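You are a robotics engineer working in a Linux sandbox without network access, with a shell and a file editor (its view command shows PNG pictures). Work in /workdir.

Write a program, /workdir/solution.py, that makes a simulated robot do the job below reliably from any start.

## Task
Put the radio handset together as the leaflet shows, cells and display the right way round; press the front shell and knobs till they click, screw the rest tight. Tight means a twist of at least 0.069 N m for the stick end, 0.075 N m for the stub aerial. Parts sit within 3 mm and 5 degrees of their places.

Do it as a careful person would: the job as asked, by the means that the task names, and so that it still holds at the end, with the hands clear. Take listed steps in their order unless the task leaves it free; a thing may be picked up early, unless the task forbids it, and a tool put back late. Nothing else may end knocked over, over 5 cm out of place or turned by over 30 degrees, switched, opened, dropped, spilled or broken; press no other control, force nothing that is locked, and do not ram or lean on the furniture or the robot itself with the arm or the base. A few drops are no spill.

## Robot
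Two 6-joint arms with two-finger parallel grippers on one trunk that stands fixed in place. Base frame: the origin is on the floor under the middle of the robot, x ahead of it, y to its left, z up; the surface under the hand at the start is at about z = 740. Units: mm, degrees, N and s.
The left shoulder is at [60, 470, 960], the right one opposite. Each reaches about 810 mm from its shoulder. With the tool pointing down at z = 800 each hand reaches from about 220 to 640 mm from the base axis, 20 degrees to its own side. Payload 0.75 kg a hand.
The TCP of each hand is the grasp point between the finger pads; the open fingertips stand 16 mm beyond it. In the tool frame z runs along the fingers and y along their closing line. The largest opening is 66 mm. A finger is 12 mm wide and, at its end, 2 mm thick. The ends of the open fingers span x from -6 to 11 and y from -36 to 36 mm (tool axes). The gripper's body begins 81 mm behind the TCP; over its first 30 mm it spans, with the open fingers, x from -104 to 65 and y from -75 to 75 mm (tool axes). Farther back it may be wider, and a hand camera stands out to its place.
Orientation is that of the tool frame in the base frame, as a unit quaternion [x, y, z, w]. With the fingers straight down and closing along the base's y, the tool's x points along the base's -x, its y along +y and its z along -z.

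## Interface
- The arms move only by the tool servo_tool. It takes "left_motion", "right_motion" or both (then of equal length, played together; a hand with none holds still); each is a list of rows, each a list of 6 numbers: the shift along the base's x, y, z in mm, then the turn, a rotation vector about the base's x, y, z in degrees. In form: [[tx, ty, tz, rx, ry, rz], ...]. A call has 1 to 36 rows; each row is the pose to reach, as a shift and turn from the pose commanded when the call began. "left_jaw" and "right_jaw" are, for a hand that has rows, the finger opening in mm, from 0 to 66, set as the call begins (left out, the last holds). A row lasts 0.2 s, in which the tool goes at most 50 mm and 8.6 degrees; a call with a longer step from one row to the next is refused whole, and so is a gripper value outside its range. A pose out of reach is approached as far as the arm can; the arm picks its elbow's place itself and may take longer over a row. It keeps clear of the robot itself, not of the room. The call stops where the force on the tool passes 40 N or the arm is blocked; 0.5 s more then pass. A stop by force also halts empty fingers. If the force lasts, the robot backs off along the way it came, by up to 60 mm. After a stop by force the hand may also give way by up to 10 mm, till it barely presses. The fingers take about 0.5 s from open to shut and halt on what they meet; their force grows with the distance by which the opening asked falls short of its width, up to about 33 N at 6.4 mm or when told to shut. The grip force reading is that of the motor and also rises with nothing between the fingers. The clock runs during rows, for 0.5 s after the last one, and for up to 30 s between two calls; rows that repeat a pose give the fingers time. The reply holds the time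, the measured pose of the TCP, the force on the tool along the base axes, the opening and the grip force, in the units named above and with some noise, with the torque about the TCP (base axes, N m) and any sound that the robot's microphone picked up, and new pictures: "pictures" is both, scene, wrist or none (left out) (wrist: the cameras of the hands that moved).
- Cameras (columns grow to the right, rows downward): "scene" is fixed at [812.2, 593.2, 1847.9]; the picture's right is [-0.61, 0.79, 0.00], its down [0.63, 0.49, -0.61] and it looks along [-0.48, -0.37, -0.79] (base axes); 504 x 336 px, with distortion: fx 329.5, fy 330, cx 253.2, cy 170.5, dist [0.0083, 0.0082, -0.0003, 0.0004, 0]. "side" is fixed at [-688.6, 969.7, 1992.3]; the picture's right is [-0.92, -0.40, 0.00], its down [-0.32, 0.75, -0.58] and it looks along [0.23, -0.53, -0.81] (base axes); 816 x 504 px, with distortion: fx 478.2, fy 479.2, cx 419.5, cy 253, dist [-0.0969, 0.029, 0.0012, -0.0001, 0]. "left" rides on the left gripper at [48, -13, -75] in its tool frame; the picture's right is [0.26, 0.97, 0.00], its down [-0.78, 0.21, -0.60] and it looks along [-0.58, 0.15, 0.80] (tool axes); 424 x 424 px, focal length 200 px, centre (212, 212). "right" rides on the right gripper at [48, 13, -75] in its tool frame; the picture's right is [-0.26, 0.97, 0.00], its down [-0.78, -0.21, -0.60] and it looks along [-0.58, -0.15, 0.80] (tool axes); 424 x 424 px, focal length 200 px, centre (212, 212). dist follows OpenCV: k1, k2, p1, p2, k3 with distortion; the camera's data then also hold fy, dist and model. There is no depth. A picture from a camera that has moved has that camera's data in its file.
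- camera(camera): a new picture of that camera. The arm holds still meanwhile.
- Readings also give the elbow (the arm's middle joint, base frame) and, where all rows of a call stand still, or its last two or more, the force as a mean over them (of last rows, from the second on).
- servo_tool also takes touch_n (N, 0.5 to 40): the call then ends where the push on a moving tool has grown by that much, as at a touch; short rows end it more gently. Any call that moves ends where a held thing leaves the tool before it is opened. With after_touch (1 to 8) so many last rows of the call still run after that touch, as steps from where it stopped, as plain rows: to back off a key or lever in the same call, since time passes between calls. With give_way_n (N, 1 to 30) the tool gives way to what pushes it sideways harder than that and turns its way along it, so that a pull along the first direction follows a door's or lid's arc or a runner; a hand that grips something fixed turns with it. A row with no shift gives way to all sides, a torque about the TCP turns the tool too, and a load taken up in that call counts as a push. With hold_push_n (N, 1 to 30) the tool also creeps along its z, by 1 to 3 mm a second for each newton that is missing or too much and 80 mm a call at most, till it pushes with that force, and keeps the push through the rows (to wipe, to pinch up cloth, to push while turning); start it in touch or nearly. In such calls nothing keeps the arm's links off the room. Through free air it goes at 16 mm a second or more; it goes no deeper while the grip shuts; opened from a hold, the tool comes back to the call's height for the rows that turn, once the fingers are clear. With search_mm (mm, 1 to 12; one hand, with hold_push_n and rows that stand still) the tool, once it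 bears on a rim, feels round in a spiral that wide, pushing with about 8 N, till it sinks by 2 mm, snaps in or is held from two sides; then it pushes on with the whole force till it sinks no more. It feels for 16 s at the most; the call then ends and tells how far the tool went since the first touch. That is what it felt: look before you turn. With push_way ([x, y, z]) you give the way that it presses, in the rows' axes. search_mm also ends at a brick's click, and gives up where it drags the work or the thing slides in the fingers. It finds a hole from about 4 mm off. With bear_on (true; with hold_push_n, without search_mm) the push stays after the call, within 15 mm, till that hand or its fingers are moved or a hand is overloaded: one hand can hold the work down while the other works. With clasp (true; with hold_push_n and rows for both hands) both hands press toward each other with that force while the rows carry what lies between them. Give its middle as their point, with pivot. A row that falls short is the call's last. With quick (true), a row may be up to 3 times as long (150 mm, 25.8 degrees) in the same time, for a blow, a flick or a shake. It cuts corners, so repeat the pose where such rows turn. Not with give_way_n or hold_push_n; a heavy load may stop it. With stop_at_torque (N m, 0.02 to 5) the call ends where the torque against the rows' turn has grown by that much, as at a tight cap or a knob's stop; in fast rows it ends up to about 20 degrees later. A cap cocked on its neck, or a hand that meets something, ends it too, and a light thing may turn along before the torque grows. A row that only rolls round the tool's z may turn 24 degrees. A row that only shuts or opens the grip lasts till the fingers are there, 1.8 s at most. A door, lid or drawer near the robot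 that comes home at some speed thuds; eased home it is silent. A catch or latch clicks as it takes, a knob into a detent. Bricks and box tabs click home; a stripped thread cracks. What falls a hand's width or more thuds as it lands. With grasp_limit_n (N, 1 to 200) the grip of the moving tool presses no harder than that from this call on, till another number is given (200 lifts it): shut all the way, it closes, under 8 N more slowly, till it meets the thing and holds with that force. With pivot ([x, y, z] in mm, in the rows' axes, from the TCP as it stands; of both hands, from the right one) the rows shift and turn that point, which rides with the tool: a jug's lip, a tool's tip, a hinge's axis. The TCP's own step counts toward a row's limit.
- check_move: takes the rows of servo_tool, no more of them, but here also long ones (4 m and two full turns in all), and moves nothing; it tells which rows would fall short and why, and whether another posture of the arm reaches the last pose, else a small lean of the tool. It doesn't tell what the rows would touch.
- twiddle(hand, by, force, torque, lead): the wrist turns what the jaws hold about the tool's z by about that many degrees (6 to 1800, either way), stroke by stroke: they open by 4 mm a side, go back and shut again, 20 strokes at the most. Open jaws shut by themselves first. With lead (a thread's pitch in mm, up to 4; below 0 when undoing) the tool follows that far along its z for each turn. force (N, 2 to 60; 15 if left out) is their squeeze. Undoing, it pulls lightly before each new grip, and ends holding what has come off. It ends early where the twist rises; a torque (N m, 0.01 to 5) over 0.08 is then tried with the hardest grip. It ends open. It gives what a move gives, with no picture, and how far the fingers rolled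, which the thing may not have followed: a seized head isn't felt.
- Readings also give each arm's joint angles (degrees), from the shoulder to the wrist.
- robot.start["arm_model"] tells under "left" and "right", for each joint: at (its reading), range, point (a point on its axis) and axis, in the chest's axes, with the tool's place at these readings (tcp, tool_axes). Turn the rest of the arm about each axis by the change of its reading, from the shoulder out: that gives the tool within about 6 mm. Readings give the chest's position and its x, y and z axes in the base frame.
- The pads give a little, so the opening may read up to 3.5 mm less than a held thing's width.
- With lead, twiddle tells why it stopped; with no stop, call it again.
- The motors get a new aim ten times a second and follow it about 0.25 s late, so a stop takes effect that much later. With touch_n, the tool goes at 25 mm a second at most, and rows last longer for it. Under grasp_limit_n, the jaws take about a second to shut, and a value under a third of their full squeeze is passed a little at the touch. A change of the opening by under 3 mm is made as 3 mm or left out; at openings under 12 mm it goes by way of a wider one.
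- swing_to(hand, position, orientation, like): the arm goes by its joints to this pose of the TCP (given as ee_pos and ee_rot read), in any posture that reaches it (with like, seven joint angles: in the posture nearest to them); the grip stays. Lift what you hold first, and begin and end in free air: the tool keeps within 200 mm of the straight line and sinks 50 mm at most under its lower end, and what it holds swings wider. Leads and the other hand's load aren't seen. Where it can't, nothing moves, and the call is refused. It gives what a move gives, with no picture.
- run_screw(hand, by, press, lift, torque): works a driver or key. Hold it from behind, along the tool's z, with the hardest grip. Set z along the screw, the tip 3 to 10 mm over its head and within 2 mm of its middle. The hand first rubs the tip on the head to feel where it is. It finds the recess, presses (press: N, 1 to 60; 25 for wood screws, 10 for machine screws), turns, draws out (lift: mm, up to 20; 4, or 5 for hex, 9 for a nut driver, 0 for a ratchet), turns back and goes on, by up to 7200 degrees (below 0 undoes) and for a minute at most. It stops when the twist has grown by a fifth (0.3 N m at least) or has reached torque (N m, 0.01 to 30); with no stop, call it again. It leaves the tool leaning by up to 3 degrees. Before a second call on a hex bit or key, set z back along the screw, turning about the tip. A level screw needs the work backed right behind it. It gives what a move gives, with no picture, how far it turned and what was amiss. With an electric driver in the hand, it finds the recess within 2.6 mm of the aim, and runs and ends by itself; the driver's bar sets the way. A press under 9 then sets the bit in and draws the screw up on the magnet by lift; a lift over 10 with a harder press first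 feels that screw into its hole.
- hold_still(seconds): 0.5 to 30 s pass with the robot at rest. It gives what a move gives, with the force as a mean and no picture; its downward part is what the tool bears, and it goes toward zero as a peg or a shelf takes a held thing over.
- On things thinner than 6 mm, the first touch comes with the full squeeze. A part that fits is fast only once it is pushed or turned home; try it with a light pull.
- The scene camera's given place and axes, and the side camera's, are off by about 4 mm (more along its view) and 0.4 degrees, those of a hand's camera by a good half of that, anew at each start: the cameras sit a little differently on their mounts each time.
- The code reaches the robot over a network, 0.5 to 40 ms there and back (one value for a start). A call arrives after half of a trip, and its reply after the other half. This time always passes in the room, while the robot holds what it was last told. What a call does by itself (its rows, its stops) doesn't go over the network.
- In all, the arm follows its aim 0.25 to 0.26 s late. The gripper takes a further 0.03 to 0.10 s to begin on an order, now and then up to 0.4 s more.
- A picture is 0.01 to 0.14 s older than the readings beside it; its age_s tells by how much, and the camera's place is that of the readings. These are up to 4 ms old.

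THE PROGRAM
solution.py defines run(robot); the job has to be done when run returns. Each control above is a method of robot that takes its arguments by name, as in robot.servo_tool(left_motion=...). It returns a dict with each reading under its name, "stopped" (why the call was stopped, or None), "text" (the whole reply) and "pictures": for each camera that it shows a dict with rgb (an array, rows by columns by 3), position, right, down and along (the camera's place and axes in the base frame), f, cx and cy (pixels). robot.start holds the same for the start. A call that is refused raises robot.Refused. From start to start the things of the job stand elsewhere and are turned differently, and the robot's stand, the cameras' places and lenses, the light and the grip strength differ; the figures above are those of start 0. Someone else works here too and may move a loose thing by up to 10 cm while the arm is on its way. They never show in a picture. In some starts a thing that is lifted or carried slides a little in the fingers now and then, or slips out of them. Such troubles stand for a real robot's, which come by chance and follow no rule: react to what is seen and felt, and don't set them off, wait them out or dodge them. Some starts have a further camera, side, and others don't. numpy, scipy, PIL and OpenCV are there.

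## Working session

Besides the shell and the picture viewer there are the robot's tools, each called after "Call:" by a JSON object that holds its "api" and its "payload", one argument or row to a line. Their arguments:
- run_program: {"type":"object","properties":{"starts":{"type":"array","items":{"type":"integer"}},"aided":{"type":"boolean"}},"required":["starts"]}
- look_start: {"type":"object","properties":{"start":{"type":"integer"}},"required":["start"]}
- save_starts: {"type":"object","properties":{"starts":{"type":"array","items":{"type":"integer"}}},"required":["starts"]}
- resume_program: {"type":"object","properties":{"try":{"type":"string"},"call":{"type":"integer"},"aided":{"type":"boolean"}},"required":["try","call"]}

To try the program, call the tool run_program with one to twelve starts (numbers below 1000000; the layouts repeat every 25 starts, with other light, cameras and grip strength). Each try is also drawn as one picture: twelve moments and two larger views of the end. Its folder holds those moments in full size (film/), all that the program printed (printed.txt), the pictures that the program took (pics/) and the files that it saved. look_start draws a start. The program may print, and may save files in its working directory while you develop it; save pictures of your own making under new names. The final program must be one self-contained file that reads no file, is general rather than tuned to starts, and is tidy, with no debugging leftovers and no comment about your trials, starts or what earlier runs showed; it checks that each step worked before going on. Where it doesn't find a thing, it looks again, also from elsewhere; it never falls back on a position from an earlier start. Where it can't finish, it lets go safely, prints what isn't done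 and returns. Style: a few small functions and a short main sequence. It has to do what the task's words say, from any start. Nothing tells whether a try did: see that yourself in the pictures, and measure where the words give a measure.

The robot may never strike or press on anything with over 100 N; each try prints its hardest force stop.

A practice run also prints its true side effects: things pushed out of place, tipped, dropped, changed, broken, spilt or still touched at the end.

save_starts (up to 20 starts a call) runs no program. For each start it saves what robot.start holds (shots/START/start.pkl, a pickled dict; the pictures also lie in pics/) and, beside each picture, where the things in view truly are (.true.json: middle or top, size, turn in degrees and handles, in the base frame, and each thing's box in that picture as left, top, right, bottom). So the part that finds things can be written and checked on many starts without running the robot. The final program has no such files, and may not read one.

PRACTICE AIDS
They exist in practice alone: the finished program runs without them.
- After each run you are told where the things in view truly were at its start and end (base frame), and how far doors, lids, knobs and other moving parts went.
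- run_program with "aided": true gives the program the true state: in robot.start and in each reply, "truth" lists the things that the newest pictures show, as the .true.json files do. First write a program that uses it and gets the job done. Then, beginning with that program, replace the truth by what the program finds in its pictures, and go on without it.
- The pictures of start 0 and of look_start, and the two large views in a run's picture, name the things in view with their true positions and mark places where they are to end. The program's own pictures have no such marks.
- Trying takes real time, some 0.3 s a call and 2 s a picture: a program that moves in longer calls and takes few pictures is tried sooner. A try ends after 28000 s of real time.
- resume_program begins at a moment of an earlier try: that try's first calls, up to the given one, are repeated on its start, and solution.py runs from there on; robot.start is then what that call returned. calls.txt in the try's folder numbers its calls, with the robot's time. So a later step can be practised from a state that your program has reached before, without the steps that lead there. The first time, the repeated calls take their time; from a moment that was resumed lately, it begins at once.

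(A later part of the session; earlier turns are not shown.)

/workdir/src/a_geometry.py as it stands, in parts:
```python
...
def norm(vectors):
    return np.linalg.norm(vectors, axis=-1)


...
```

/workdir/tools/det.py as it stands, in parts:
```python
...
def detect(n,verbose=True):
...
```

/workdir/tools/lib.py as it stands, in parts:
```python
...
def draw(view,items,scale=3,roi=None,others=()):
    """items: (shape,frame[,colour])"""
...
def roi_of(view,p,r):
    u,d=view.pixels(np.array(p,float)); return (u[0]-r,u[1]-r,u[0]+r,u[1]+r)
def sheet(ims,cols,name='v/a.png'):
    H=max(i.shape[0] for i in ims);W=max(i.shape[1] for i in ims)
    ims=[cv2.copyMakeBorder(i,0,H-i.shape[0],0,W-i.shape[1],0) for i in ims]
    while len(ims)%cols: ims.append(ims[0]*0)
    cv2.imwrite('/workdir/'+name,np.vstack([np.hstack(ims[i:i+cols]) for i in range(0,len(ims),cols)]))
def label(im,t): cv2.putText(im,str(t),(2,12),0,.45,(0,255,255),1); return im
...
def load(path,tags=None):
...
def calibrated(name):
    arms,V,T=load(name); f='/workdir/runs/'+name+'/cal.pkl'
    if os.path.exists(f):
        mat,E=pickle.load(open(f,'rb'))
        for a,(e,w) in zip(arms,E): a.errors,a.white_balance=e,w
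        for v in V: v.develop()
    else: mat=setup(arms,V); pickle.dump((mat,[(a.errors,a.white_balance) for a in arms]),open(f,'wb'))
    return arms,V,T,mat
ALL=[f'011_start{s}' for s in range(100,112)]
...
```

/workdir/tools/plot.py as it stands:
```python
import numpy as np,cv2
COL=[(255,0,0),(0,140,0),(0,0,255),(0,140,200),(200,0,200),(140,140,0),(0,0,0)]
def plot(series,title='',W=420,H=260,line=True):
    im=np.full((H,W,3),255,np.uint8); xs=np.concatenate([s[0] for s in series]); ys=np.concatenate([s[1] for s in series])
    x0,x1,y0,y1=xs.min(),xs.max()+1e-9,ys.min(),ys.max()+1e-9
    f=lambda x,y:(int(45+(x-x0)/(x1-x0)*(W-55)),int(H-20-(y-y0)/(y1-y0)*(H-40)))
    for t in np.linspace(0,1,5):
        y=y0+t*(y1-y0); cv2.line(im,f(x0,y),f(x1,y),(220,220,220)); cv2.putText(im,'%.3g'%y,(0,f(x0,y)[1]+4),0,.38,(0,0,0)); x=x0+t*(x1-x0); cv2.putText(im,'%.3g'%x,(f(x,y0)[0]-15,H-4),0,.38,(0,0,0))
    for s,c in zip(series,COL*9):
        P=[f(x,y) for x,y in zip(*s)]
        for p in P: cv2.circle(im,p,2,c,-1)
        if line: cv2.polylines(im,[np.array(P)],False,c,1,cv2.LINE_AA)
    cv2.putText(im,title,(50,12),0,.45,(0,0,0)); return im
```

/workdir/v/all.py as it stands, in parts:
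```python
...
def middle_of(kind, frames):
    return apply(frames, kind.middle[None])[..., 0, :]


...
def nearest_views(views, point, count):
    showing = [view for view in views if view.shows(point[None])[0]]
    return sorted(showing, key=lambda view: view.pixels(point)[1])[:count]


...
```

```bash
cd /workdir; cat src/e_arm.py src/f_finding.py; cat tools/lib.py tools/rig.py tools/det.py par.sh tools/par.sh 2>/dev/null
```

```text
# ---------------------------------------------------------------- arms

ROWS_PER_CALL = 36
STILL = np.array([0.012, 0.012, 0.02, 0.04, 0.04, 0.1])


class Arm:
    """One arm. Its joints trail their aims by a lag that depends on the way they last moved."""

    def __init__(self, robot, name):
        self.robot, self.name, self.side = robot, name, 1 if name == 'right' else -1
        self.errors, self.white_balance = np.zeros(18), np.ones(3, np.float32)
        self.lag_rising = np.array([-0.2, 0.15, -0.1, -0.15, -0.45, -0.2])
        self.lag_falling = np.array([0.2, 2.5, 0.85, 0.15, 0.25, 0.2])
        self.read(robot.start)
        self.aim = self.joints

    def read(self, reply):
        """Takes over a reply's readings; the tool's position refines the rounded joint angles."""
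        joints = np.delete(reply[self.name + '_joint angles'], 2).astype(float)
        slopes = jacobian(self.side, joints)[:3]
        miss = reply[self.name + '_ee_pos'] - forward(self.side, joints)[:3, 3]
        self.joints = joints + slopes.T @ np.linalg.solve(slopes @ slopes.T + 20 * np.eye(3), miss)
        self.opening = reply[self.name + '_gripper_width']
        self.reply = reply

    def base(self, errors):
        return pose(shoulder(self.side) + errors[..., 12:15], errors[..., 15:]) @ pose(-shoulder(self.side))

    def true_pose(self, joints, errors=None):
        errors = self.errors if errors is None else errors
        return self.base(errors) @ forward(self.side, joints + errors[..., :6])

    def mount(self, errors=None):
        return nudged(camera_mount(self.side), (self.errors if errors is None else errors)[..., 6:12])

    @property
    def tool(self):
        return self.true_pose(self.joints)

    def joints_for(self, tool):
        return inverse(self.side, inv(self.base(self.errors)) @ tool) - self.errors[:6]

    def send(self, aims, opening=None, **options):
        """Plays joint aims as rows, with more rows between those that lie too far apart."""
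        aims = np.vstack([self.aim, aims])
        poses = forward(self.side, aims)
        steps = step_between(poses[:-1], poses[1:])
        counts = np.maximum(norm(steps[:, :3]) / 40, norm(steps[:, 3:]) / 7).astype(int) + 1
        aims = np.vstack([np.linspace(a, b, n + 1)[1:] for a, b, n in zip(aims, aims[1:], counts)])
        if opening is not None:
            options[self.name + '_jaw'] = float(opening)
        for chunk in np.array_split(aims, (len(aims) - 1) // ROWS_PER_CALL + 1):
            rows = step_between(forward(self.side, self.aim), forward(self.side, chunk))
            self.read(self.robot.servo_tool(**{self.name + '_motion': rows.tolist()}, **options))
            self.aim = self.joints if self.reply['stopped'] else chunk[-1]
            if self.reply['stopped']:
                break

    def follow(self, path, learn=True, **options):
        """Leads the joints along a path, taking up their play first and at each reversal."""
        path = np.vstack([self.joints, path])
        ways = np.clip(np.diff(path, axis=0) * (len(path) - 1) / STILL, -1, 1).round()
        lags = np.where(ways > 0, self.lag_rising, self.lag_falling)
        lags = np.where(ways == 0, (self.lag_rising + self.lag_falling) / 2, lags)
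        self.send(np.vstack([path[0] - lags[0], path[1:] - lags, path[-1] - lags[-1]]), **options)
        if learn and not self.reply['stopped']:
            miss = self.joints - path[-1]
            self.lag_rising += miss * (ways[-1] > 0)
            self.lag_falling += miss * (ways[-1] < 0)

    def move(self, target, pace=15, **options):
        """Goes straight to the target, by pace mm a row."""
        start = self.tool
        step = step_between(start, target)
        count = int(max(norm(step[:3]), 5 * norm(step[3:])) / pace) + 1
        self.follow(self.joints_for(nudged(start, np.linspace(0 * step, step, count + 1)[1:])), **options)

    def settle(self, target, tolerance=0.25):
        for _ in range(5):
            if norm(step_between(self.tool, target)) < tolerance:
                break
            self.move(target)

    def swing(self, target):
        """Goes through free air by the joints; this also sets the aim anew."""
        self.aim = self.joints_for(target) - (self.lag_rising + self.lag_falling) / 2
        aim = forward(self.side, self.aim)
        self.read(self.robot.swing_to(hand=self.name, position=aim[:3, 3].tolist(), like=np.insert(self.aim, 2, 0).tolist(),
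                                      orientation=Rotation.from_matrix(aim[:3, :3]).as_quat().tolist()))

    def grip(self, opening, **options):
        self.send([self.aim] * 4, opening, **options)

    def look(self):
        return View(self, self.robot.camera(camera=self.name)['pictures'][self.name]['rgb'])


# ---------------------------------------------------------------- finding parts

FREE, SLIDING = np.array([5, 5, 5, 20, 20, 20]), np.array([5, 5, 0.2, 0.3, 0.3, 20])
SEEN = 0.5


def ground(mat, point):
    """The height of the mat or the table under a point."""
    x, y, _ = apply(inv(mat), point[None])[0]
    return MAT_TOP if abs(x) < 150 and abs(y) < 325 else TABLE_TOP


def middle_of(kind, frames):
    return apply(frames, kind.middle[None])[..., 0, :]


def centred(kind, turns, point):
    """The frames turned as given, with the middle of the part's body at the point."""
    return shifted(turns, point - middle_of(kind, turns))


def set_down(kind, frames, height):
    return shifted(frames, np.multiply.outer(height - apply(frames, kind.shape.corners)[..., 2].min(-1), Z))


def alike_poses(kind, frame):
    return frame @ about(Z, np.arange(kind.repeats) * 360 / kind.repeats)


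def levelled(kind, frame):
    """The nearest pose in which the part can rest on a level surface, and the angle to it."""
    up = frame[2, :3]
    downs = alike_poses(kind, kind.rests[:, None])[..., 2, :3].reshape(-1, 3)
    if kind.repeats == ROUND:
        downs = np.c_[np.outer(norm(kind.rests[:, 2, :2]), unit(up[:2])), kind.rests[:, 2, 2]]
    face = frame[:3, :3] @ downs[np.argmax(downs @ up)]
    angle = np.degrees(np.arccos(np.clip(face[2], -1, 1)))
    return centred(kind, about(unit(np.cross(face, Z)), angle) @ frame, middle_of(kind, frame)), angle


def resting_turns(kind):
    """Orientations that cover the ways in which a part may lie about."""
    step = 15 if kind is FRONT else 30
    return np.concatenate([about(Z, np.arange(0, 360 / (kind.repeats if abs(rest[2, 2]) > 0.9 else 1), step)) @ rest
                           for rest in kind.rests])


def nearest_views(views, point, count):
    showing = [view for view in views if view.shows(point[None])[0]]
    return sorted(showing, key=lambda view: view.pixels(point)[1])[:count]


def best_pose(kind, views, frames, mat, reach, others=()):
    """Fits all the frames and gives the best with its quality, level if the pictures allow it."""
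    if reach > 4:
        frames = fit(views, kind.body, frames, FREE, reach * np.array([1, 0.8, 0.6, 0.45]))[0]
        frames = frames[np.argsort(-quality(views, kind.shape, frames, reach=3))[:5]]
    frames = fit(views, kind.shape, frames, FREE, (4, 3, 2, 2), others)[0]
    level = np.array([set_down(kind, levelled(kind, frame)[0], ground(mat, middle_of(kind, frame))) for frame in frames])
    frames = np.concatenate([frames, fit(views, kind.shape, level, SLIDING, (3, 2, 2), others)[0]])
    qualities = quality(views, kind.shape, frames, others)
    best = np.argmax(qualities + 0.02 * (np.arange(len(frames)) >= len(level)))
    return frames[best], qualities[best]


class Votes:
    """How much each spot just above the bench looks like each colour, over all views."""

    def __init__(self, views, mat):
        x, y, _ = mat[:3, 3]
        axes = np.arange(x - 196, x + 230, 4), np.arange(y - 520, y + 640, 4), TABLE_TOP + np.array([7, 21, 35])
        self.spots = np.stack(np.meshgrid(*axes, indexing='ij'), -1)
        self.samples, self.counts = [], np.zeros(self.spots.shape[:-1])
        for view in views:
            seen = norm(self.spots - view.camera[:3, 3]) < 380
            seen[seen] = view.shows(self.spots[seen], margin=2)
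            self.samples.append((seen, view.sample(view.pixels(self.spots[seen])[0])))
            self.counts += seen

    def share(self, colour):
        total = np.zeros(self.counts.shape)
        for seen, tone in self.samples:
            total[seen] += likeness(colour, tone)
        return total / (self.counts + 1)

    def peaks(self, kind, taken, count):
        """The likeliest spots for a kind of part, away from the (shape, pose) already taken."""
        share = self.share(kind.colour)
        for shape, frame in taken:
            near = norm(self.spots - frame[:3, 3]) < shape.radius + 10
            share[near] *= shape.distance(apply(inv(frame), self.spots[near])) > 4
        width = np.sort(kind.size)[1] / 4
        share = cv2.GaussianBlur(share, (0, 0), width / 4) - 0.5 * cv2.GaussianBlur(share, (0, 0), width)
        for _ in range(count):
            spot = self.spots.reshape(-1, 3)[share.argmax()]
            yield spot
            share[norm((self.spots - spot)[..., :2]) < max(kind.size) * 0.8] = -1


def find(kind, count, views, votes, mat, taken):
    """The poses of so many parts of a kind that the views show best, with their qualities."""
    found = []
    for spot in votes.peaks(kind, taken, count + 3):
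        near = nearest_views(views, spot, 5)
        if len(near) >= 2:
            frames = centred(kind, resting_turns(kind), spot)
            if kind is FRONT:
                frames = set_down(kind, frames, MAT_TOP)
            found.append(best_pose(kind, near, frames, mat, 6 + max(kind.size) / 6))
        if sum(good > SEEN + 0.15 for _, good in found) >= count:
            break
    chosen = []
    for frame, good in sorted(found, key=lambda item: -item[1]):
        if all(norm(middle_of(kind, frame) - middle_of(kind, other)) > 12 for other, _ in chosen):
            chosen.append((frame, good))
    return chosen[:count]


import os; os.environ['OPENBLAS_NUM_THREADS']='1'
import glob,pickle,sys,time
exec(compile(''.join(open(f).read() for f in sorted(glob.glob('/workdir/src/*.py'))),'/workdir/v/all.py','exec'))
open('/workdir/v/all.py','w').write(''.join(open(f).read() for f in sorted(glob.glob('/workdir/src/*.py'))))
np.set_printoptions(linewidth=220,suppress=True,precision=2)
def draw(view,items,scale=3,roi=None,others=()):
    """items: (shape,frame[,colour])"""
    im=view.rgb[...,::-1]; x0,y0,x1,y1=roi if roi is not None else (0,0,424,424)
    M=np.array([[scale,0,(-x0+.5)*scale-.5],[0,scale,(-y0+.5)*scale-.5]])
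    im=cv2.warpAffine(np.ascontiguousarray(im),M,(int((x1-x0)*scale),int((y1-y0)*scale)),flags=cv2.INTER_CUBIC)
    for it in items:
        which,index,border,origin,lever,tangent,middle=outline(view,it[0],it[1][None],others) if it[0] is not FINGER else fo(view,it[1])
        for u in view.pixels(origin+lever)[0]@M[:,:2].T+M[:,2]:
            if abs(u).max()<1e4: cv2.circle(im,tuple((u*16).astype(int)),10,it[2] if len(it)>2 else (255,255,0),-1,cv2.LINE_AA,4)
    return im
def fo(view,f):
    p=apply(f,FINGER.points); return 0,0,0,p,p*0,0,0
def roi_of(view,p,r):
    u,d=view.pixels(np.array(p,float)); return (u[0]-r,u[1]-r,u[0]+r,u[1]+r)
def sheet(ims,cols,name='v/a.png'):
    H=max(i.shape[0] for i in ims);W=max(i.shape[1] for i in ims)
    ims=[cv2.copyMakeBorder(i,0,H-i.shape[0],0,W-i.shape[1],0) for i in ims]
    while len(ims)%cols: ims.append(ims[0]*0)
    cv2.imwrite('/workdir/'+name,np.vstack([np.hstack(ims[i:i+cols]) for i in range(0,len(ims),cols)]))
def label(im,t): cv2.putText(im,str(t),(2,12),0,.45,(0,255,255),1); return im
class Stub:
    def __init__(s,start): s.start=start
def load(path,tags=None):
    L=pickle.load(open('/workdir/runs/'+path+'/log.pkl','rb')); T=None
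    if isinstance(L,tuple): L,T=L
    first=[r for r in L if 'left_ee_pos' in r][0]
    arms=[Arm(Stub(first),h) for h in('right','left')]; V=[]
    for i,r in enumerate(L):
        if r.get('pictures') and 'hand' in r and 'left_ee_pos' in r and r['hand'] in r['pictures']:
            a=arms[r['hand']=='left']; a.read(r); v=View(a,r['pictures'][r['hand']]['rgb']); v.tag=r.get('tag',''); v.i=i; v.truth=r.get('truth'); V.append(v)
    if T is None:
        T=[]
        for r in L:
            for t in r.get('truth') or []:
                if 'centre' in t and not any(u['name']==t['name'] and norm(np.subtract(u['centre'],t['centre']))<5 for u in T): T.append(t)
    return arms,V,T
def setup(arms,V):
    S=[v for v in V if v.tag=='survey']
    for a in arms: balance_white(a,S)
    for v in S: v.develop()
    mat=find_mat(S); mat=pose((np.round((mat[0,3]-10)/50)*50+10,np.round((mat[1,3]-30)/50)*50+30,754))
    for a in arms:
        calibrate(a,[v for v in S if v.arm is a],mat,(70,50,35,24,16,10,6,4,3,2,2,2))
        if len(V)>len(S): calibrate(a,[v for v in V if v.arm is a and v.tag in('survey','back') and not v.develop()],mat,(3,2,2,2))
    for v in V: v.develop()
    return mat
def section(B,frame,axis,span,us,zs,s=12,shape=None,gain=1,gamma=.8):
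    """edges running along axis (0:x,1:y) over span; picture of (other axis, z)"""
    U=np.arange(*us,2/s); Zs=np.arange(zs[1],zs[0],-2/s); acc=0;ws=0
    G=np.dstack(np.meshgrid(U,Zs))
    for v in B:
        t=cv2.GaussianBlur(tones(v.rgb),(0,0),.4); gx=cv2.Sobel(t,-1,1,0)/8; gy=cv2.Sobel(t,-1,0,1)/8; a=0;m=0;ls=np.linspace(*span,7)
        for l in ls:
            P=np.zeros(G.shape[:2]+(3,)); P[...,axis]=l; P[...,1-axis]=G[...,0]; P[...,2]=G[...,1]
            Pw=apply(frame,P.reshape(-1,3)).reshape(P.shape); u,d=v.pixels(Pw); n=unit(v.pixels(Pw+frame[:3,axis])[0]-u)[...,::-1]*(1,-1); u=u.astype(np.float32)
            a=a+(cv2.remap(gx,u,None,1)*n[...,:1]+cv2.remap(gy,u,None,1)*n[...,1:])/7
            m=m+cv2.resize(v.shows(Pw[::10,::10],margin=2).astype(np.float32),P.shape[1::-1])/7
        w=(m>.99)*np.minimum(1,100/d)**3; acc=acc+np.tanh(norm(a)*6)*w; ws=ws+w
    e=acc/(ws+.3); im=(np.clip(e/np.percentile(e,99.8)*gain,0,1)**1.6*255).astype(np.uint8); im=cv2.applyColorMap(cv2.resize(im,None,fx=2,fy=2),cv2.COLORMAP_INFERNO)
    for u in range(int(np.ceil(us[0]/5)*5),int(us[1]),5): x=int((u-us[0])*s); cv2.line(im,(x,0),(x,6),(255,255,0)); cv2.putText(im,str(u),(x-8,18),0,.38,(255,255,0),1)
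    for z in range(int(np.ceil(zs[0]/5)*5),int(zs[1]),5): y=int((zs[1]-z)*s); cv2.putText(im,str(z),(0,y+4),0,.38,(255,255,0),1); im[y,::6]=(255,255,0)
    return im
def cal23():
    arms,V,T=load('012_start23'); mat,E=pickle.load(open('/workdir/v/cal23.pkl','rb'))
    for a,e in zip(arms,E): a.errors=e; balance_white(a,[v for v in V if v.tag=='survey'])
    for v in V: v.develop()
    return arms,V,T,mat

def calibrated(name):
    arms,V,T=load(name); f='/workdir/runs/'+name+'/cal.pkl'
    if os.path.exists(f):
        mat,E=pickle.load(open(f,'rb'))
        for a,(e,w) in zip(arms,E): a.errors,a.white_balance=e,w
        for v in V: v.develop()
    else: mat=setup(arms,V); pickle.dump((mat,[(a.errors,a.white_balance) for a in arms]),open(f,'wb'))
    return arms,V,T,mat
ALL=[f'011_start{s}' for s in range(100,112)]
def more23(arms):
    L=pickle.load(open('/workdir/runs/008_start23/log.pkl','rb')); L=L[0] if isinstance(L,tuple) else L; V=[]
    for r in L:
        for h,p in (r.get('pictures') or {}).items():
            if h in('left','right') and 'left_ee_pos' in r:
                a=arms[h=='left']; a.read(r); v=View(a,p['rgb']); v.tag=r.get('tag',''); V.append(v)
    return V
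def ortho(v,frame,xs,ys,z,s=5):
    G=np.dstack(np.meshgrid(np.arange(xs[0],xs[1],1/s),np.arange(ys[1],ys[0],-1/s))); P=apply(frame,np.dstack([G,G[...,:1]*0+z]).reshape(-1,3)).reshape(G.shape[:2]+(3,))
    im=cv2.remap(np.ascontiguousarray(v.rgb[...,::-1]),v.pixels(P)[0].astype(np.float32),None,cv2.INTER_CUBIC)
    for x in range(int(np.ceil(xs[0]/10)*10),int(xs[1]),10): u=int((x-xs[0])*s); im[::10,u]=(255,0,255); cv2.putText(im,str(x),(u-8,10),0,.35,(255,0,255))
    for y in range(int(np.ceil(ys[0]/10)*10),int(ys[1]),10): u=int((ys[1]-y)*s); im[u,::10]=(255,0,255); cv2.putText(im,str(y),(0,u+4),0,.35,(255,0,255))
    return im
from lib import *
import lib
DOWN=about(Y,180)
def toolpose(p,az=0,tilt=0,roll=0): return pose(p)@about(Z,az)@about(Y,180-tilt)@about(Z,roll)
def azim(a,p): d=np.array(p)-shoulder(a.side); return np.degrees(np.arctan2(d[1],d[0]))
def tip(T,depth=0): return T@pose((-3.3,0,-15.8+depth))
class Rec:
    """records all calls"""
    def __init__(s,r): s.r=r; s.start=r.start; s.log=[]; s.Refused=r.Refused
    def __getattr__(s,n):
        def f(**k):
            x=getattr(s.r,n)(**k); s.log.append((n,k,x)); return x
        return f
def rig(robot):
    st=int(os.getcwd().split('start')[-1].split('_')[0]); run=[d for d in sorted(glob.glob(f'/workdir/runs/*_start{st}')) if os.path.exists(d+'/cal.pkl')][-1]
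    mat,E=pickle.load(open(run+'/cal.pkl','rb')); R=Rec(robot); arms=[Arm(R,h) for h in('right','left')]
    for a,(e,w) in zip(arms,E): a.errors,a.white_balance=e,w
    T=load(run.split('/')[-1])[2]
    return R,arms,mat,T
def st(a,t='',target=None):
    r=a.reply; h=a.name
    print(t,(a.tool@pose((3.3,0,15.8)))[:3,3].round(1) if target is None else step_between(target,a.tool).round(2),'F',r[h+'_contact_force'],'w',a.opening,r[h+'_gripper_force'],r['stopped'] or '',r.get('sound') or '')
VIEWS=[]
def snap(a,tag=''):
    v=a.look(); v.tag=tag; VIEWS.append(v); return v
def save(R):
    pickle.dump([(v.arm.name,v.joints,v.opening,v.rgb,v.tag,v.arm.errors,v.arm.white_balance) for v in VIEWS],open('views.pkl','wb'))
    pickle.dump([(n,k,{q:y for q,y in x.items() if q!='pictures'}) for n,k,x in R.log],open('calls.pkl','wb'))
def views(run):
    out=[]; arms={}
    for h,j,o,rgb,tag,e,w in pickle.load(open(glob.glob(f'/workdir/runs/{run}*')[0]+'/views.pkl','rb')):
        a=arms.setdefault(h,Arm.__new__(Arm)); a.name=h; a.side=1 if h=='right' else -1; a.errors=e; a.white_balance=w; a.joints=j; a.opening=o
        v=View(a,rgb); v.tag=tag; out.append(v)
    return out
def find(T,name,k=0): return [t for t in T if name in t['name']][k]
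from lib import *
ORDER=[(FRONT,1),(GIMBALS[0],1),(GIMBALS[1],1),(CELL,2),(DISPLAY,1),(RADIO,1),(AERIAL,1)]+[(k,1) for k in TOGGLES[:3]]+[(POT,2),(KNOB,2),(STICK_END,2),(TOGGLES[3],1)]
KEY={'front shell':'front','potentiometer':'potent','stick end':'stick end'}
def detect(n,verbose=True):
    arms,V,T,mat=calibrated(n); V=[v for v in V if v.tag=='survey']; t0=time.time()
    votes=Votes(V,mat); taken=[(Shape([box(GREY,(156,196),(0,20)),box(GREY,(30,20),(0,36),(85,0))]),mat)]; out=[]; s=''
    for kind,c in ORDER:
        for f,q in find(kind,c,V,votes,mat,taken):
            taken.append((kind.shape,f)); P=apply(f,kind.shape.corners); cen=apply(f,((kind.shape.corners.max(0)+kind.shape.corners.min(0))/2)[None])[0]
            key=KEY.get(kind.name,kind.name.split()[-1]); ts=[t for t in T if key in t['name']]
            t=min(ts,key=lambda t:norm(cen-t['centre'])) if ts else None; e=norm(cen-t['centre']) if t else -1; tilt=np.degrees(np.arccos(np.clip(f[2,2],-1,1)))
            out.append((kind,f,q,t)); bad=t and (e>2.2 or abs(tilt-t['tilt'])>6 and kind is not CELL) or q<.55
            if bad: s+=f" | {kind.name} q{q:.2f} e{e:.1f} tilt {tilt:.0f}/{t and t['tilt']}"
    print(n[-3:],len(out),'%.1fs'%(time.time()-t0),s,flush=True)
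    return arms,V,T,mat,out
if __name__=='__main__':
    for n in ALL+['012_start23']:
        if len(sys.argv)<2 or n[-3:] in sys.argv: detect(n)
#!/bin/bash
# par.sh script: runs on both cores
python $1 100 101 102 103 104 105 t23 > /tmp/o1 2>&1 & python $1 106 107 108 109 110 111 > /tmp/o2 2>&1; wait; cat /tmp/o1 /tmp/o2
```

```bash
cd /workdir; cat solution.py; ls start0/pics shots/3 shots/3/pics runs/019_start23 runs/019_start23/*; python -c "
import json,glob
for f in sorted(glob.glob('shots/3/pics/*true.json'))[:1]:
    d=json.load(open(f)); print(f); 
    for t in (d if isinstance(d,list) else d.get('things',d)): print(t)
"
```

```text
import sys; sys.path.insert(0,'/workdir/tools')
from rig import *
def run(robot):
    R,(a,b),mat,T=rig(robot); m=mat[:3,3]
    b.swing(toolpose((300,470,1000)))
    c=np.array([579.3,-303.6,754+49])
    a.grip(18); a.swing(toolpose(c+(0,0,80),20))
    for d in(4,12):
      for x in (-9,-7,-5,-3,0,8,10,12,14):
        G=toolpose(c,20)@pose((-x,0,-15.8+d)); a.move(G); a.settle(G,.8); a.grip(0); l=apply(inv(a.tool),c[None])[0]; print('x',x,l.round(1),a.opening,end='; '); a.grip(18)
      snap(a); print()
    a.move(shifted(G,(0,0,80))); a.swing(toolpose((450,-330,950))); snap(a)
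    b.grip(12); G=tip(toolpose(m+(-68.5,47,6),90)); b.swing(shifted(G,(0,0,90))); b.move(shifted(G,(0,0,16))); b.settle(shifted(G,(0,0,16)),.8); b.move(G,pace=4); st(b,'at',G); b.grip(0); st(b,'shut')
    b.move(shifted(G,(0,0,15)),pace=4); b.move(shifted(G,(0,0,80))); snap(b)
    G=shifted(G,(-60,500,-14)); b.move(shifted(G,(0,0,94)),pace=25); snap(b); b.move(shifted(G,(0,0,20))); b.move(G,pace=4); st(b,'down',G); b.grip(12); b.move(shifted(G,(0,0,120))); snap(b)
    b.swing(toolpose(G[:3,3]+(30,-40,180),0,0,0)); snap(b)
    save(R)
runs/019_start23/calls.pkl
runs/019_start23/calls.txt
runs/019_start23/film.png
runs/019_start23/printed.txt
runs/019_start23/solution.py
runs/019_start23/views.pkl

runs/019_start23:
calls.pkl
calls.txt
film
film.png
pics
printed.txt
solution.py
views.pkl

runs/019_start23/film:
00_0s.png
01_16s.png
02_28s.png
03_45s.png
04_63s.png
05_75s.png
06_92s.png
07_105s.png
08_124s.png
09_147s.png
10_165s.png
11_185s.png

runs/019_start23/pics:
000_left.json
000_left.png
000_right.json
000_right.png
000_scene.json
000_scene.png
000_side.json
000_side.png
073_right.json
073_right.png
136_right.json
136_right.png
139_right.json
139_right.png
154_left.json
154_left.png
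157_left.json
157_left.png
162_left.json
162_left.png
165_left.json
165_left.png

shots/3:
pics
start.pkl

shots/3/pics:
000_left.json
000_left.png
000_left.true.json
000_right.json
000_right.png
000_right.true.json
000_scene.json
000_scene.png
000_scene.true.json
000_side.json
000_side.png
000_side.true.json

start0/pics:
000_left.json
000_left.png
000_right.json
000_right.png
000_scene.json
000_scene.png
000_side.json
000_side.png
shots/3/pics/000_left.true.json
{'name': 'handset cell', 'centre': [348.0, 296.0, 763.0], 'size': [65.0, 18.0, 18.0], 'yaw': 143.0, 'tilt': 0, 'foot_top_z': [754.0, 772.0], 'box': [282, 165, 316, 189]}
{'name': 'handset cell', 'centre': [332.0, 119.0, 763.0], 'size': [65.0, 18.0, 18.0], 'yaw': 112.0, 'tilt': 0, 'foot_top_z': [754.0, 772.0], 'box': [204, 139, 238, 152]}
{'name': 'radio module', 'centre': [292.0, -321.0, 756.0], 'size': [32.0, 24.0, 19.0], 'yaw': -13.0, 'tilt': 29, 'foot_top_z': [740.0, 772.0]}
{'name': 'display unit', 'centre': [567.0, -338.0, 767.0], 'size': [40.0, 28.0, 27.0], 'yaw': -9.0, 'tilt': 0, 'foot_top_z': [754.0, 781.0]}
{'name': 'toggle switch', 'centre': [425.0, -170.0, 778.0], 'size': [14.0, 14.0, 47.0], 'yaw': -76.0, 'tilt': 0, 'foot_top_z': [754.0, 801.0], 'box': [53, 143, 74, 156]}
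{'name': 'toggle switch', 'centre': [394.0, 150.0, 778.0], 'size': [14.0, 14.0, 47.0], 'yaw': -82.0, 'tilt': 0, 'foot_top_z': [754.0, 801.0], 'box': [222, 173, 230, 187]}
{'name': 'toggle switch', 'centre': [471.0, -207.0, 778.0], 'size': [14.0, 14.0, 47.0], 'yaw': 92.0, 'tilt': 0, 'foot_top_z': [754.0, 801.0]}
{'name': 'toggle switch', 'centre': [292.0, -170.0, 764.0], 'size': [14.0, 14.0, 47.0], 'yaw': -137.0, 'tilt': 0, 'foot_top_z': [740.0, 787.0], 'box': [46, 62, 71, 76]}
{'name': 'potentiometer', 'centre': [350.0, -132.0, 774.0], 'size': [14.0, 14.0, 39.0], 'yaw': -54.0, 'tilt': 0, 'foot_top_z': [754.0, 793.0], 'box': [73, 108, 92, 121]}
{'name': 'stick gimbal', 'centre': [598.0, -122.0, 779.0], 'size': [50.0, 50.0, 49.0], 'yaw': 5.0, 'tilt': 0, 'foot_top_z': [754.0, 803.0]}
{'name': 'potentiometer', 'centre': [348.0, -395.0, 760.0], 'size': [14.0, 14.0, 39.0], 'yaw': -135.0, 'tilt': 0, 'foot_top_z': [740.0, 779.0]}
{'name': 'stick gimbal', 'centre': [629.0, -196.0, 774.0], 'size': [50.0, 50.0, 49.0], 'yaw': -158.0, 'tilt': 19, 'foot_top_z': [740.0, 807.0]}
{'name': 'trim knob', 'centre': [360.0, -259.0, 761.0], 'size': [16.0, 16.0, 14.0], 'yaw': -90.0, 'tilt': 0, 'foot_top_z': [754.0, 768.0], 'box': [0, 92, 17, 103]}
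{'name': 'stick end', 'centre': [488.0, -127.0, 761.0], 'size': [14.0, 14.0, 18.0], 'yaw': 89.0, 'tilt': 90, 'foot_top_z': [753.0, 769.0]}
{'name': 'trim knob', 'centre': [360.0, -306.0, 761.0], 'size': [16.0, 16.0, 14.0], 'yaw': -90.0, 'tilt': 0, 'foot_top_z': [754.0, 768.0]}
{'name': 'stick end', 'centre': [290.0, -7.0, 747.0], 'size': [14.0, 14.0, 18.0], 'yaw': -120.0, 'tilt': 90, 'foot_top_z': [739.0, 755.0], 'box': [154, 92, 166, 106]}
```

View /workdir/start0/pics/000_scene.png

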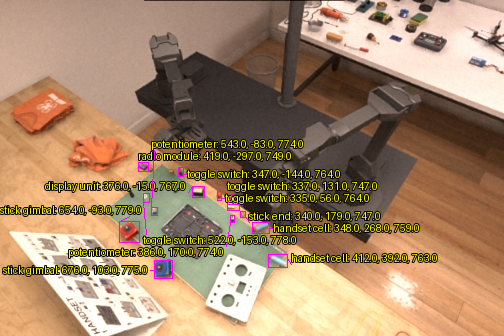

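```bash
cd /workdir/tools; cat > t6.py <<'E'
from lib import *
arms,V,T,mat=calibrated('011_start103')
S=[v for v in V if v.tag=='survey']
print(len(V),len(S),mat[:3,3])
sheet([label(cv2.resize(v.rgb[...,::-1],(318,318)),i) for i,v in enumerate(S)],5)
for t in T: print(t['name'],t['centre'],t['tilt'])
E
python t6.py
```

```text
20 20 [460. -20. 754.]
handset cell [348.0, 295.0, 763.0] 0
handset cell [332.0, 119.0, 763.0] 0
radio module [292.0, -321.0, 756.0] 29
display unit [567.0, -338.0, 767.0] 0
toggle switch [425.0, -170.0, 778.0] 0
toggle switch [394.0, 150.0, 778.0] 0
toggle switch [471.0, -207.0, 778.0] 0
toggle switch [292.0, -170.0, 764.0] 0
potentiometer [350.0, -132.0, 774.0] 0
stick gimbal [598.0, -122.0, 779.0] 0
potentiometer [348.0, -395.0, 760.0] 0
stick gimbal [629.0, -196.0, 774.0] 19
trim knob [360.0, -259.0, 761.0] 0
stick end [488.0, -128.0, 761.0] 90
trim knob [360.0, -306.0, 761.0] 0
stick end [290.0, -7.0, 747.0] 90
```

View /workdir/v/a.png

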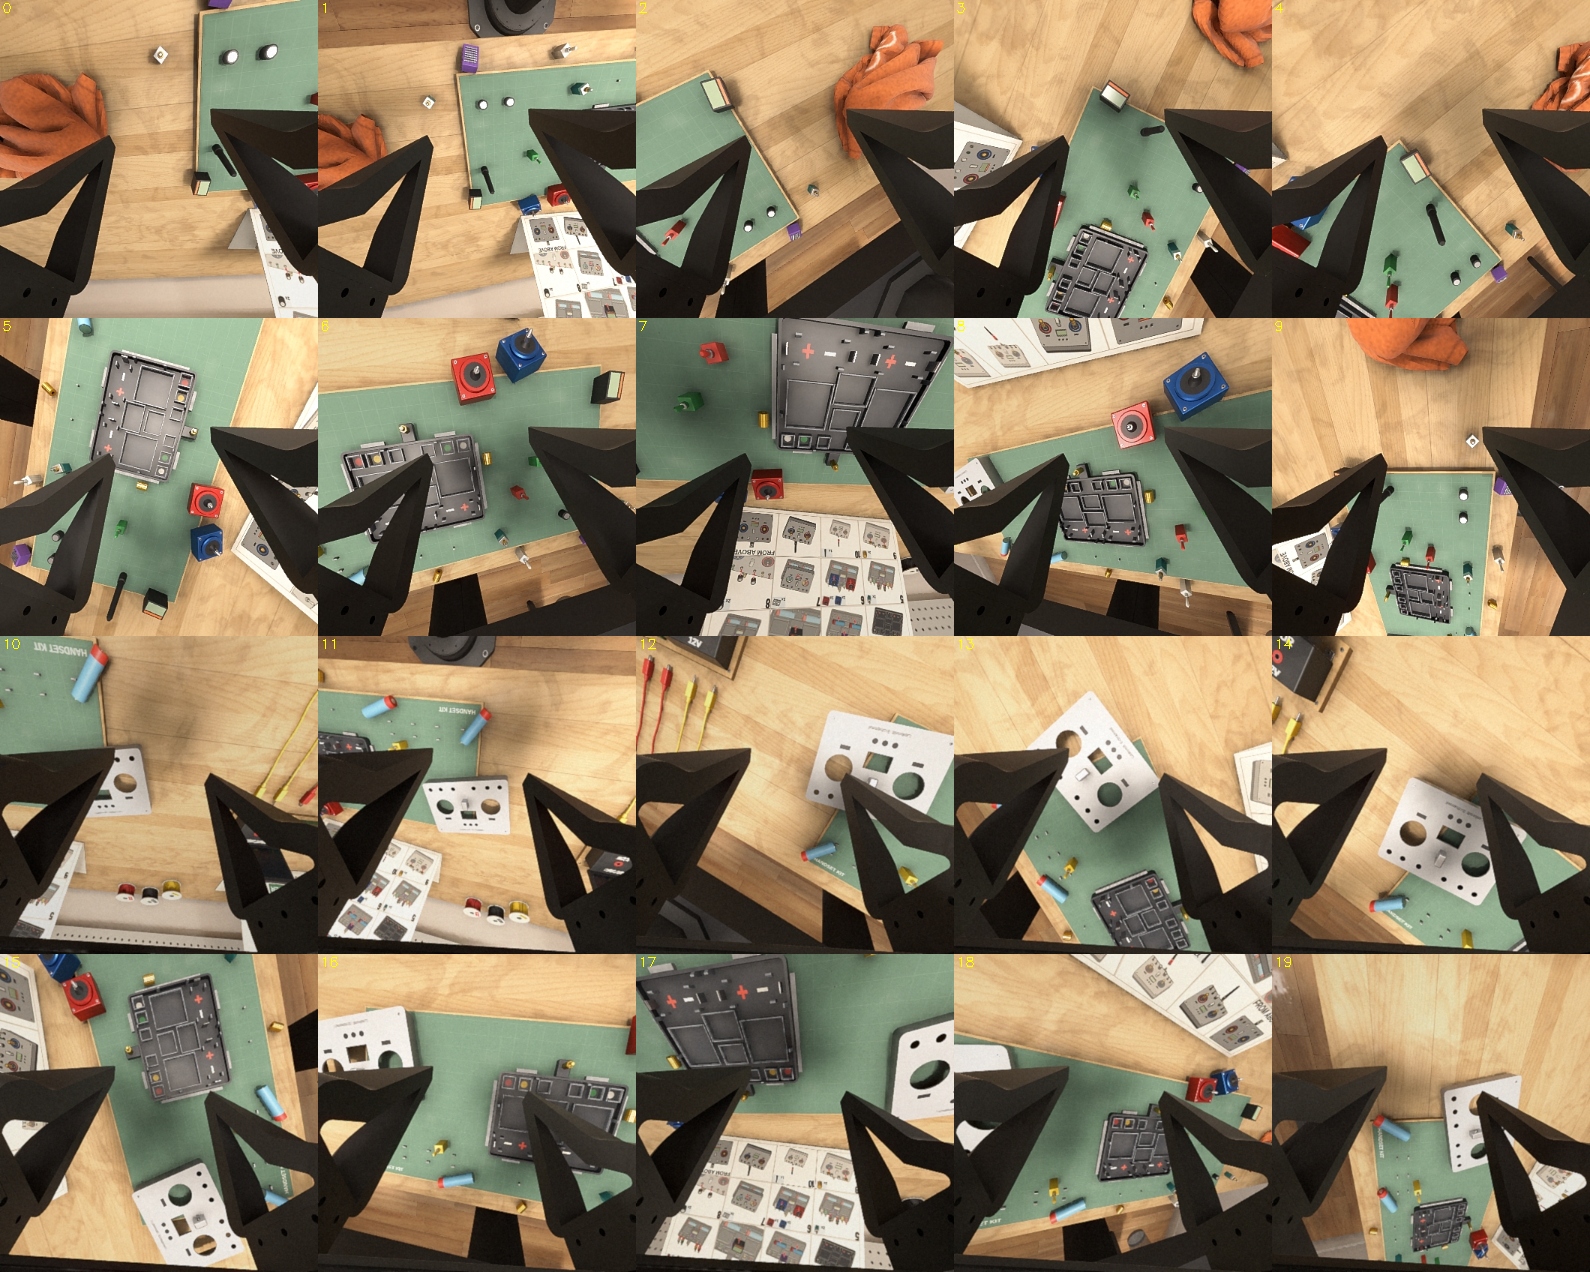

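```bash
cd /workdir/tools; cat > t6.py <<'E'
from det import *
ims=[]
for n in ALL[:6]:
    arms,V,T,mat,out=detect(n)
    for kind,f,q,t in out:
        if kind is KNOB or kind is POT and q<.5:
            c=middle_of(kind,f); 
            for v in nearest_views(V,c,2): ims.append(label(draw(v,[(kind.shape,f)],2.4,roi_of(v,c,30)),f'{n[-3:]} {kind.name[:3]} {q:.2f}'))
sheet(ims,10)
E
python t6.py
```

```text
100 18 7.0s  | radio module q0.74 e1.7 tilt 6/0 | knob q0.78 e142.5 tilt 179/0 | knob q0.49 e82.3 tilt 64/0
101 18 9.1s  | cell q0.79 e2.4 tilt 93/0 | radio module q0.64 e1.6 tilt 25/37 | potentiometer q0.38 e261.4 tilt 0/0 | potentiometer q0.36 e0.5 tilt 0/0 | knob q0.73 e124.8 tilt 179/0 | knob q0.45 e105.9 tilt 180/0
102 18 8.0s  | cell q0.52 e13.0 tilt 75/172 | display q0.48 e0.6 tilt 180/90 | radio module q0.83 e1.1 tilt 176/0 | potentiometer q0.30 e155.6 tilt 21/0 | knob q0.48 e0.8 tilt 90/90 | stick end q0.65 e46.9 tilt 90/180
103 17 9.9s  | blue gimbal q0.60 e2.4 tilt 19/19 | potentiometer q0.43 e12.8 tilt 5/0 | knob q0.40 e869.7 tilt 94/0
104 18 8.1s  | display q0.35 e458.1 tilt 73/0 | radio module q0.74 e2.9 tilt 7/0 | potentiometer q0.36 e339.2 tilt 83/0 | knob q0.56 e131.7 tilt 90/0 | knob q0.41 e145.2 tilt 93/0 | stick end q0.70 e155.4 tilt 171/90
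105 18 8.5s  | radio module q0.76 e0.5 tilt 180/0 | potentiometer q0.31 e0.5 tilt 90/90 | potentiometer q0.29 e0.7 tilt 90/90 | knob q0.52 e169.0 tilt 92/0
```

View /workdir/v/a.png

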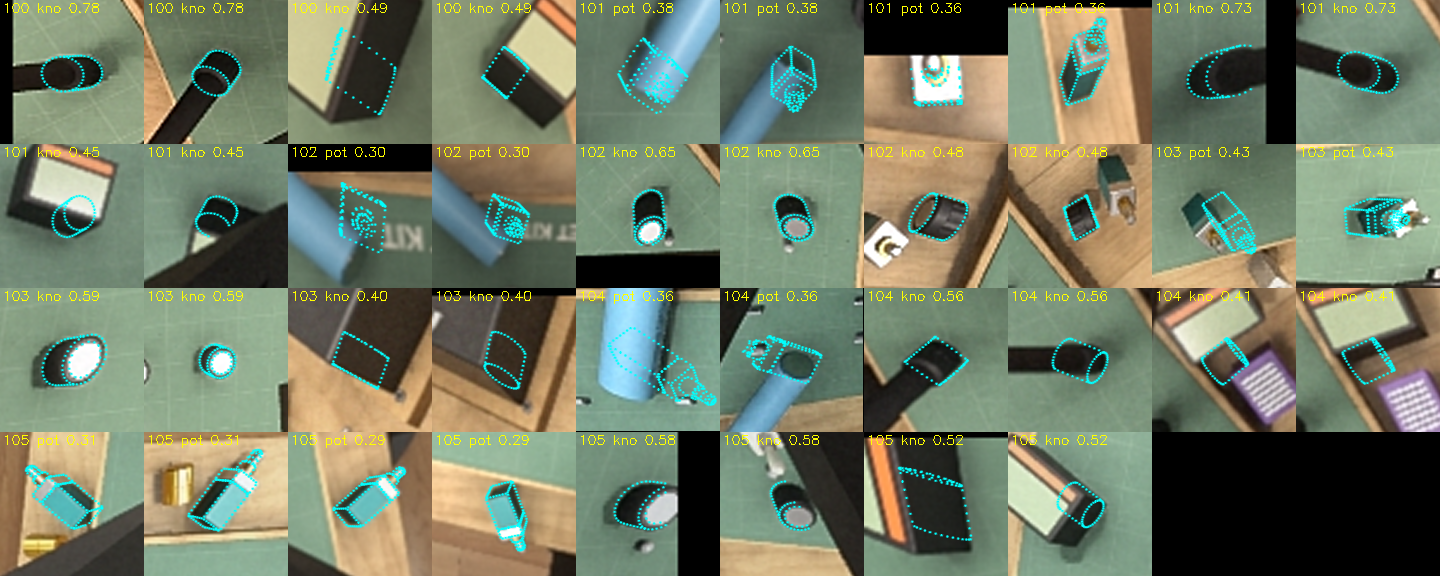

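```bash
cd /workdir
python - <<'E'
import json,glob,collections,numpy as np
S=collections.defaultdict(list)
for s in range(25):
    T=[]
    for f in glob.glob(f'shots/{s}/pics/*true.json'):
        for t in json.load(open(f)):
            if 'centre' in t and not any(u['name']==t['name'] and np.linalg.norm(np.subtract(u['centre'],t['centre']))<5 for u in T): T.append(t)
    for t in T:
        S[t['name']].append((s,t['tilt']))
for k,v in S.items(): print(k,len(v),[x for x in v if x[1]>3 and not(k=='stick end' and x[1]==90)], [x for x in v if k=='stick end' and x[1]<4])
E
cat tools/colstat.py | head -60
```

```text
from lib import *
from plot import plot
S={}
def add(k,v,P,N):
    ok=(dot(N,unit(v.camera[:3,3]-P))>.3)&v.shows(P,margin=3)&(v.pixels(P)[1]<330)
    if ok.any(): S.setdefault(k,[]).append(v.sample(v.pixels(P[ok])[0]))
def sides(f,a,b,zs,rnd=False):
    P=[];N=[]
    for z in zs:
        for k in range(4):
            n=about(Z,90*k)[:3,0]; P.append(n*(a/2,b/2,0)+(0,0,z)); N.append(n)
    return apply(f,np.array(P)),np.array(N)@f[:3,:3].T
def top(f,pts,z): return apply(f,np.array([(*p,z) for p in pts],float)),np.array([f[:3,2]]*len(pts))
for n in ALL+['012_start23']:
    arms,V,T,mat=calibrated(n); V=[v for v in V if v.tag not in('finger','gripper')]
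    for t in T:
        if 'size' not in t: continue
        c=np.array(t['centre']); nm=t['name']; f=pose((c[0],c[1],t['foot_top_z'][0]),(0,0,t['yaw'])); k=(n,nm,tuple(c)); L=[]
        if t['tilt']==0:
            if 'toggle' in nm: L=[sides(f,14,14,(8,18)),top(f,[(5,5),(-5,-5)],26)]
            if 'potent' in nm: L=[sides(f,14,14,(6,14))]
            if 'gimbal' in nm: L=[sides(f,50,50,(8,18)),top(f,[(15,21),(-15,-21),(21,-12)],26)]
            if 'radio' in nm: L=[sides(f,32,24,(6,12))]
            if 'display' in nm: L=[sides(f,40,28,(8,18))]
            if 'knob' in nm: L=[sides(f,16,16,(7,))]
            if 'aerial' in nm: L=[sides(f,10,10,(30,50))]
            if 'front' in nm: L=[top(f,[(x,y) for x in(-80,-35,35,80) for y in(-36,36)],24)]
        if 'stick end' in nm: P=c+6*np.array([Z,unit(X+Z),unit(Z-X),unit(Y+Z),unit(Z-Y)]); L=[(P,unit(P-c))]
        if 'cell' in nm: P=c+8*np.array([Z,unit(X+Z),unit(Z-X),unit(Y+Z),unit(Z-Y)]); L=[(P,unit(P-c))]
        for v in V:
            for P,N in L: add(k,v,P,N)
            if t['tilt']==0 and 'display' in nm: add((n,'screen',k),v,*top(f,[(0,0),(10,0)],27)); add((n,'stripeA',k),v,*top(f,[(0,10.5),(10,10.5)],27)); add((n,'stripeA',k,1),v,*top(f,[(0,-10.5),(10,-10.5)],27))
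            if t['tilt']==0 and 'knob' in nm: add((n,'cap',k),v,*top(f,[(0,0)],14))
    for v in V[:20]:
        P=np.random.rand(60,3)*(280,620,0)+mat[:3,3]-(140,310,0); P=P[abs(P[:,1]-mat[1,3])>110]; add((n,'mat'),v,P,np.array([Z]*len(P)))
        P=np.random.rand(20,3)*(280,80,0)+mat[:3,3]+(-140,-430,-14); add((n,'wood'),v,P,np.array([Z]*len(P)))
C={}
for k,x in S.items():
    x=np.vstack(x); m=np.median(x,0); nm=k[1]
    if 'toggle' in nm: nm='t red' if m[1]>.45 else 't yellow' if m[2]>.5 else 't green' if m[1]<-.15 else 't white'
    if 'gimbal' in nm: nm='g red' if m[1]>0 else 'g blue'
    if 'stripe' in nm: nm='orange' if m[1]>.15 else 'screen'
    C.setdefault(nm,[]).append(x)
im=np.full((900,1100,3),255,np.uint8)
for i,(k,x) in enumerate(C.items()):
    x=np.vstack(x); q=np.percentile(x,[8,50,92],axis=0); print(f'{k:20s}',len(x),*[q[:,j] for j in range(3)])
    for p in x[np.random.permutation(len(x))[:500]]:
        g=p[0]-(p[1]-p[2])/3; rgb=np.exp([g+p[1],g,g-p[2]])-20; cv2.circle(im,(int((p[1]+.9)*450),int((1.25-p[2])*400)),2,tuple(map(float,rgb[::-1].clip(0,230))),-1)
for t in np.arange(-.8,1.5,.2): cv2.putText(im,'%.1f'%t,(int((t+.9)*450)-10,890),0,.4,0); cv2.putText(im,'%.1f'%t,(0,int((1.25-t)*400)+4),0,.4,0)
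cv2.imwrite('../v/a.png',im)
```

```bash
cd /workdir; cat tools/lst.py; ls shots/1/pics; python - <<'E'
import json,glob,collections,numpy as np,pickle
S=collections.defaultdict(list)
for s in range(25):
    T=[]
    for f in glob.glob(f'/workdir/shots/{s}/pics/*.true.json'):
        d=json.load(open(f))
        for t in d:
            if 'centre' in t and not any(u['name']==t['name'] and np.linalg.norm(np.subtract(u['centre'],t['centre']))<5 for u in T): T.append(t)
    for t in T:
        S[t['name']].append((s,t['tilt']))
print(len(S))
for k,v in S.items(): print(k,len(v),[x for x in v if x[1]>3 and not(k=='stick end' and x[1]==90)], [x for x in v if k=='stick end' and x[1]<4])
E
```

```text
import json,sys,glob,pickle
for s in sys.argv[1:]:
    seen={}
    for f in sorted(glob.glob(f'shots/{s}/pics/*.true.json')):
        for t in json.load(open(f))['things']:
            seen[(t['name'],tuple(t.get('centre',t.get('top',[0]))))]=t
    print('==',s)
    print('; '.join(f"{t['name'][:9]} {list(map(int,k[1]))} y{t['yaw']:.0f} t{t.get('tilt')}" for k,t in sorted(seen.items())))
000_left.json
000_left.png
000_left.true.json
000_right.json
000_right.png
000_right.true.json
000_scene.json
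000_scene.png
000_scene.true.json
000_side.json
000_side.png
000_side.true.json
0
```

```bash
cd /workdir; python - <<'E'
import json,glob,collections,numpy as np,pickle
S=collections.defaultdict(list)
for s in range(25):
    T=[]
    for f in glob.glob(f'/workdir/shots/{s}/pics/*.true.json'):
        for t in json.load(open(f))['things']:
            if 'centre' in t and not any(u['name']==t['name'] and np.linalg.norm(np.subtract(u['centre'],t['centre']))<5 for u in T): T.append(t)
    for t in T:
        S[t['name']].append((s,t['tilt']))
for k,v in S.items(): print(k,len(v),' '.join(f'{a}:{b}' for a,b in v if b>3 and not(k=='stick end' and b==90)), [x for x in v if k=='stick end' and x[1]<4])
E
```

```text
handset cell 50 0:22 0:21 2:172 4:135 5:90 5:19 6:158 6:154 9:158 10:112 11:123 16:68 22:77 23:90 23:23 []
radio module 25 1:37 3:29 6:36 13:31 15:30 17:23 18:33 19:90 24:39 []
display unit 25 2:90 6:18 8:21 9:23 10:22 16:32 []
toggle switch 99 0:90 1:90 4:90 13:90 []
potentiometer 49 1:90 4:90 5:90 5:90 10:90 15:90 []
stick gimbal 50 0:18 1:14 1:19 3:19 4:22 4:21 6:22 8:18 8:19 10:16 10:29 11:17 12:21 14:12 15:20 16:23 17:21 17:24 20:19 21:19 21:20 23:18 24:20 []
trim knob 45 19:90 22:90 []
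stick end 47 2:180 7:180 [(5, 0)]
handset front shell 5  []
stub aerial 5  []
```

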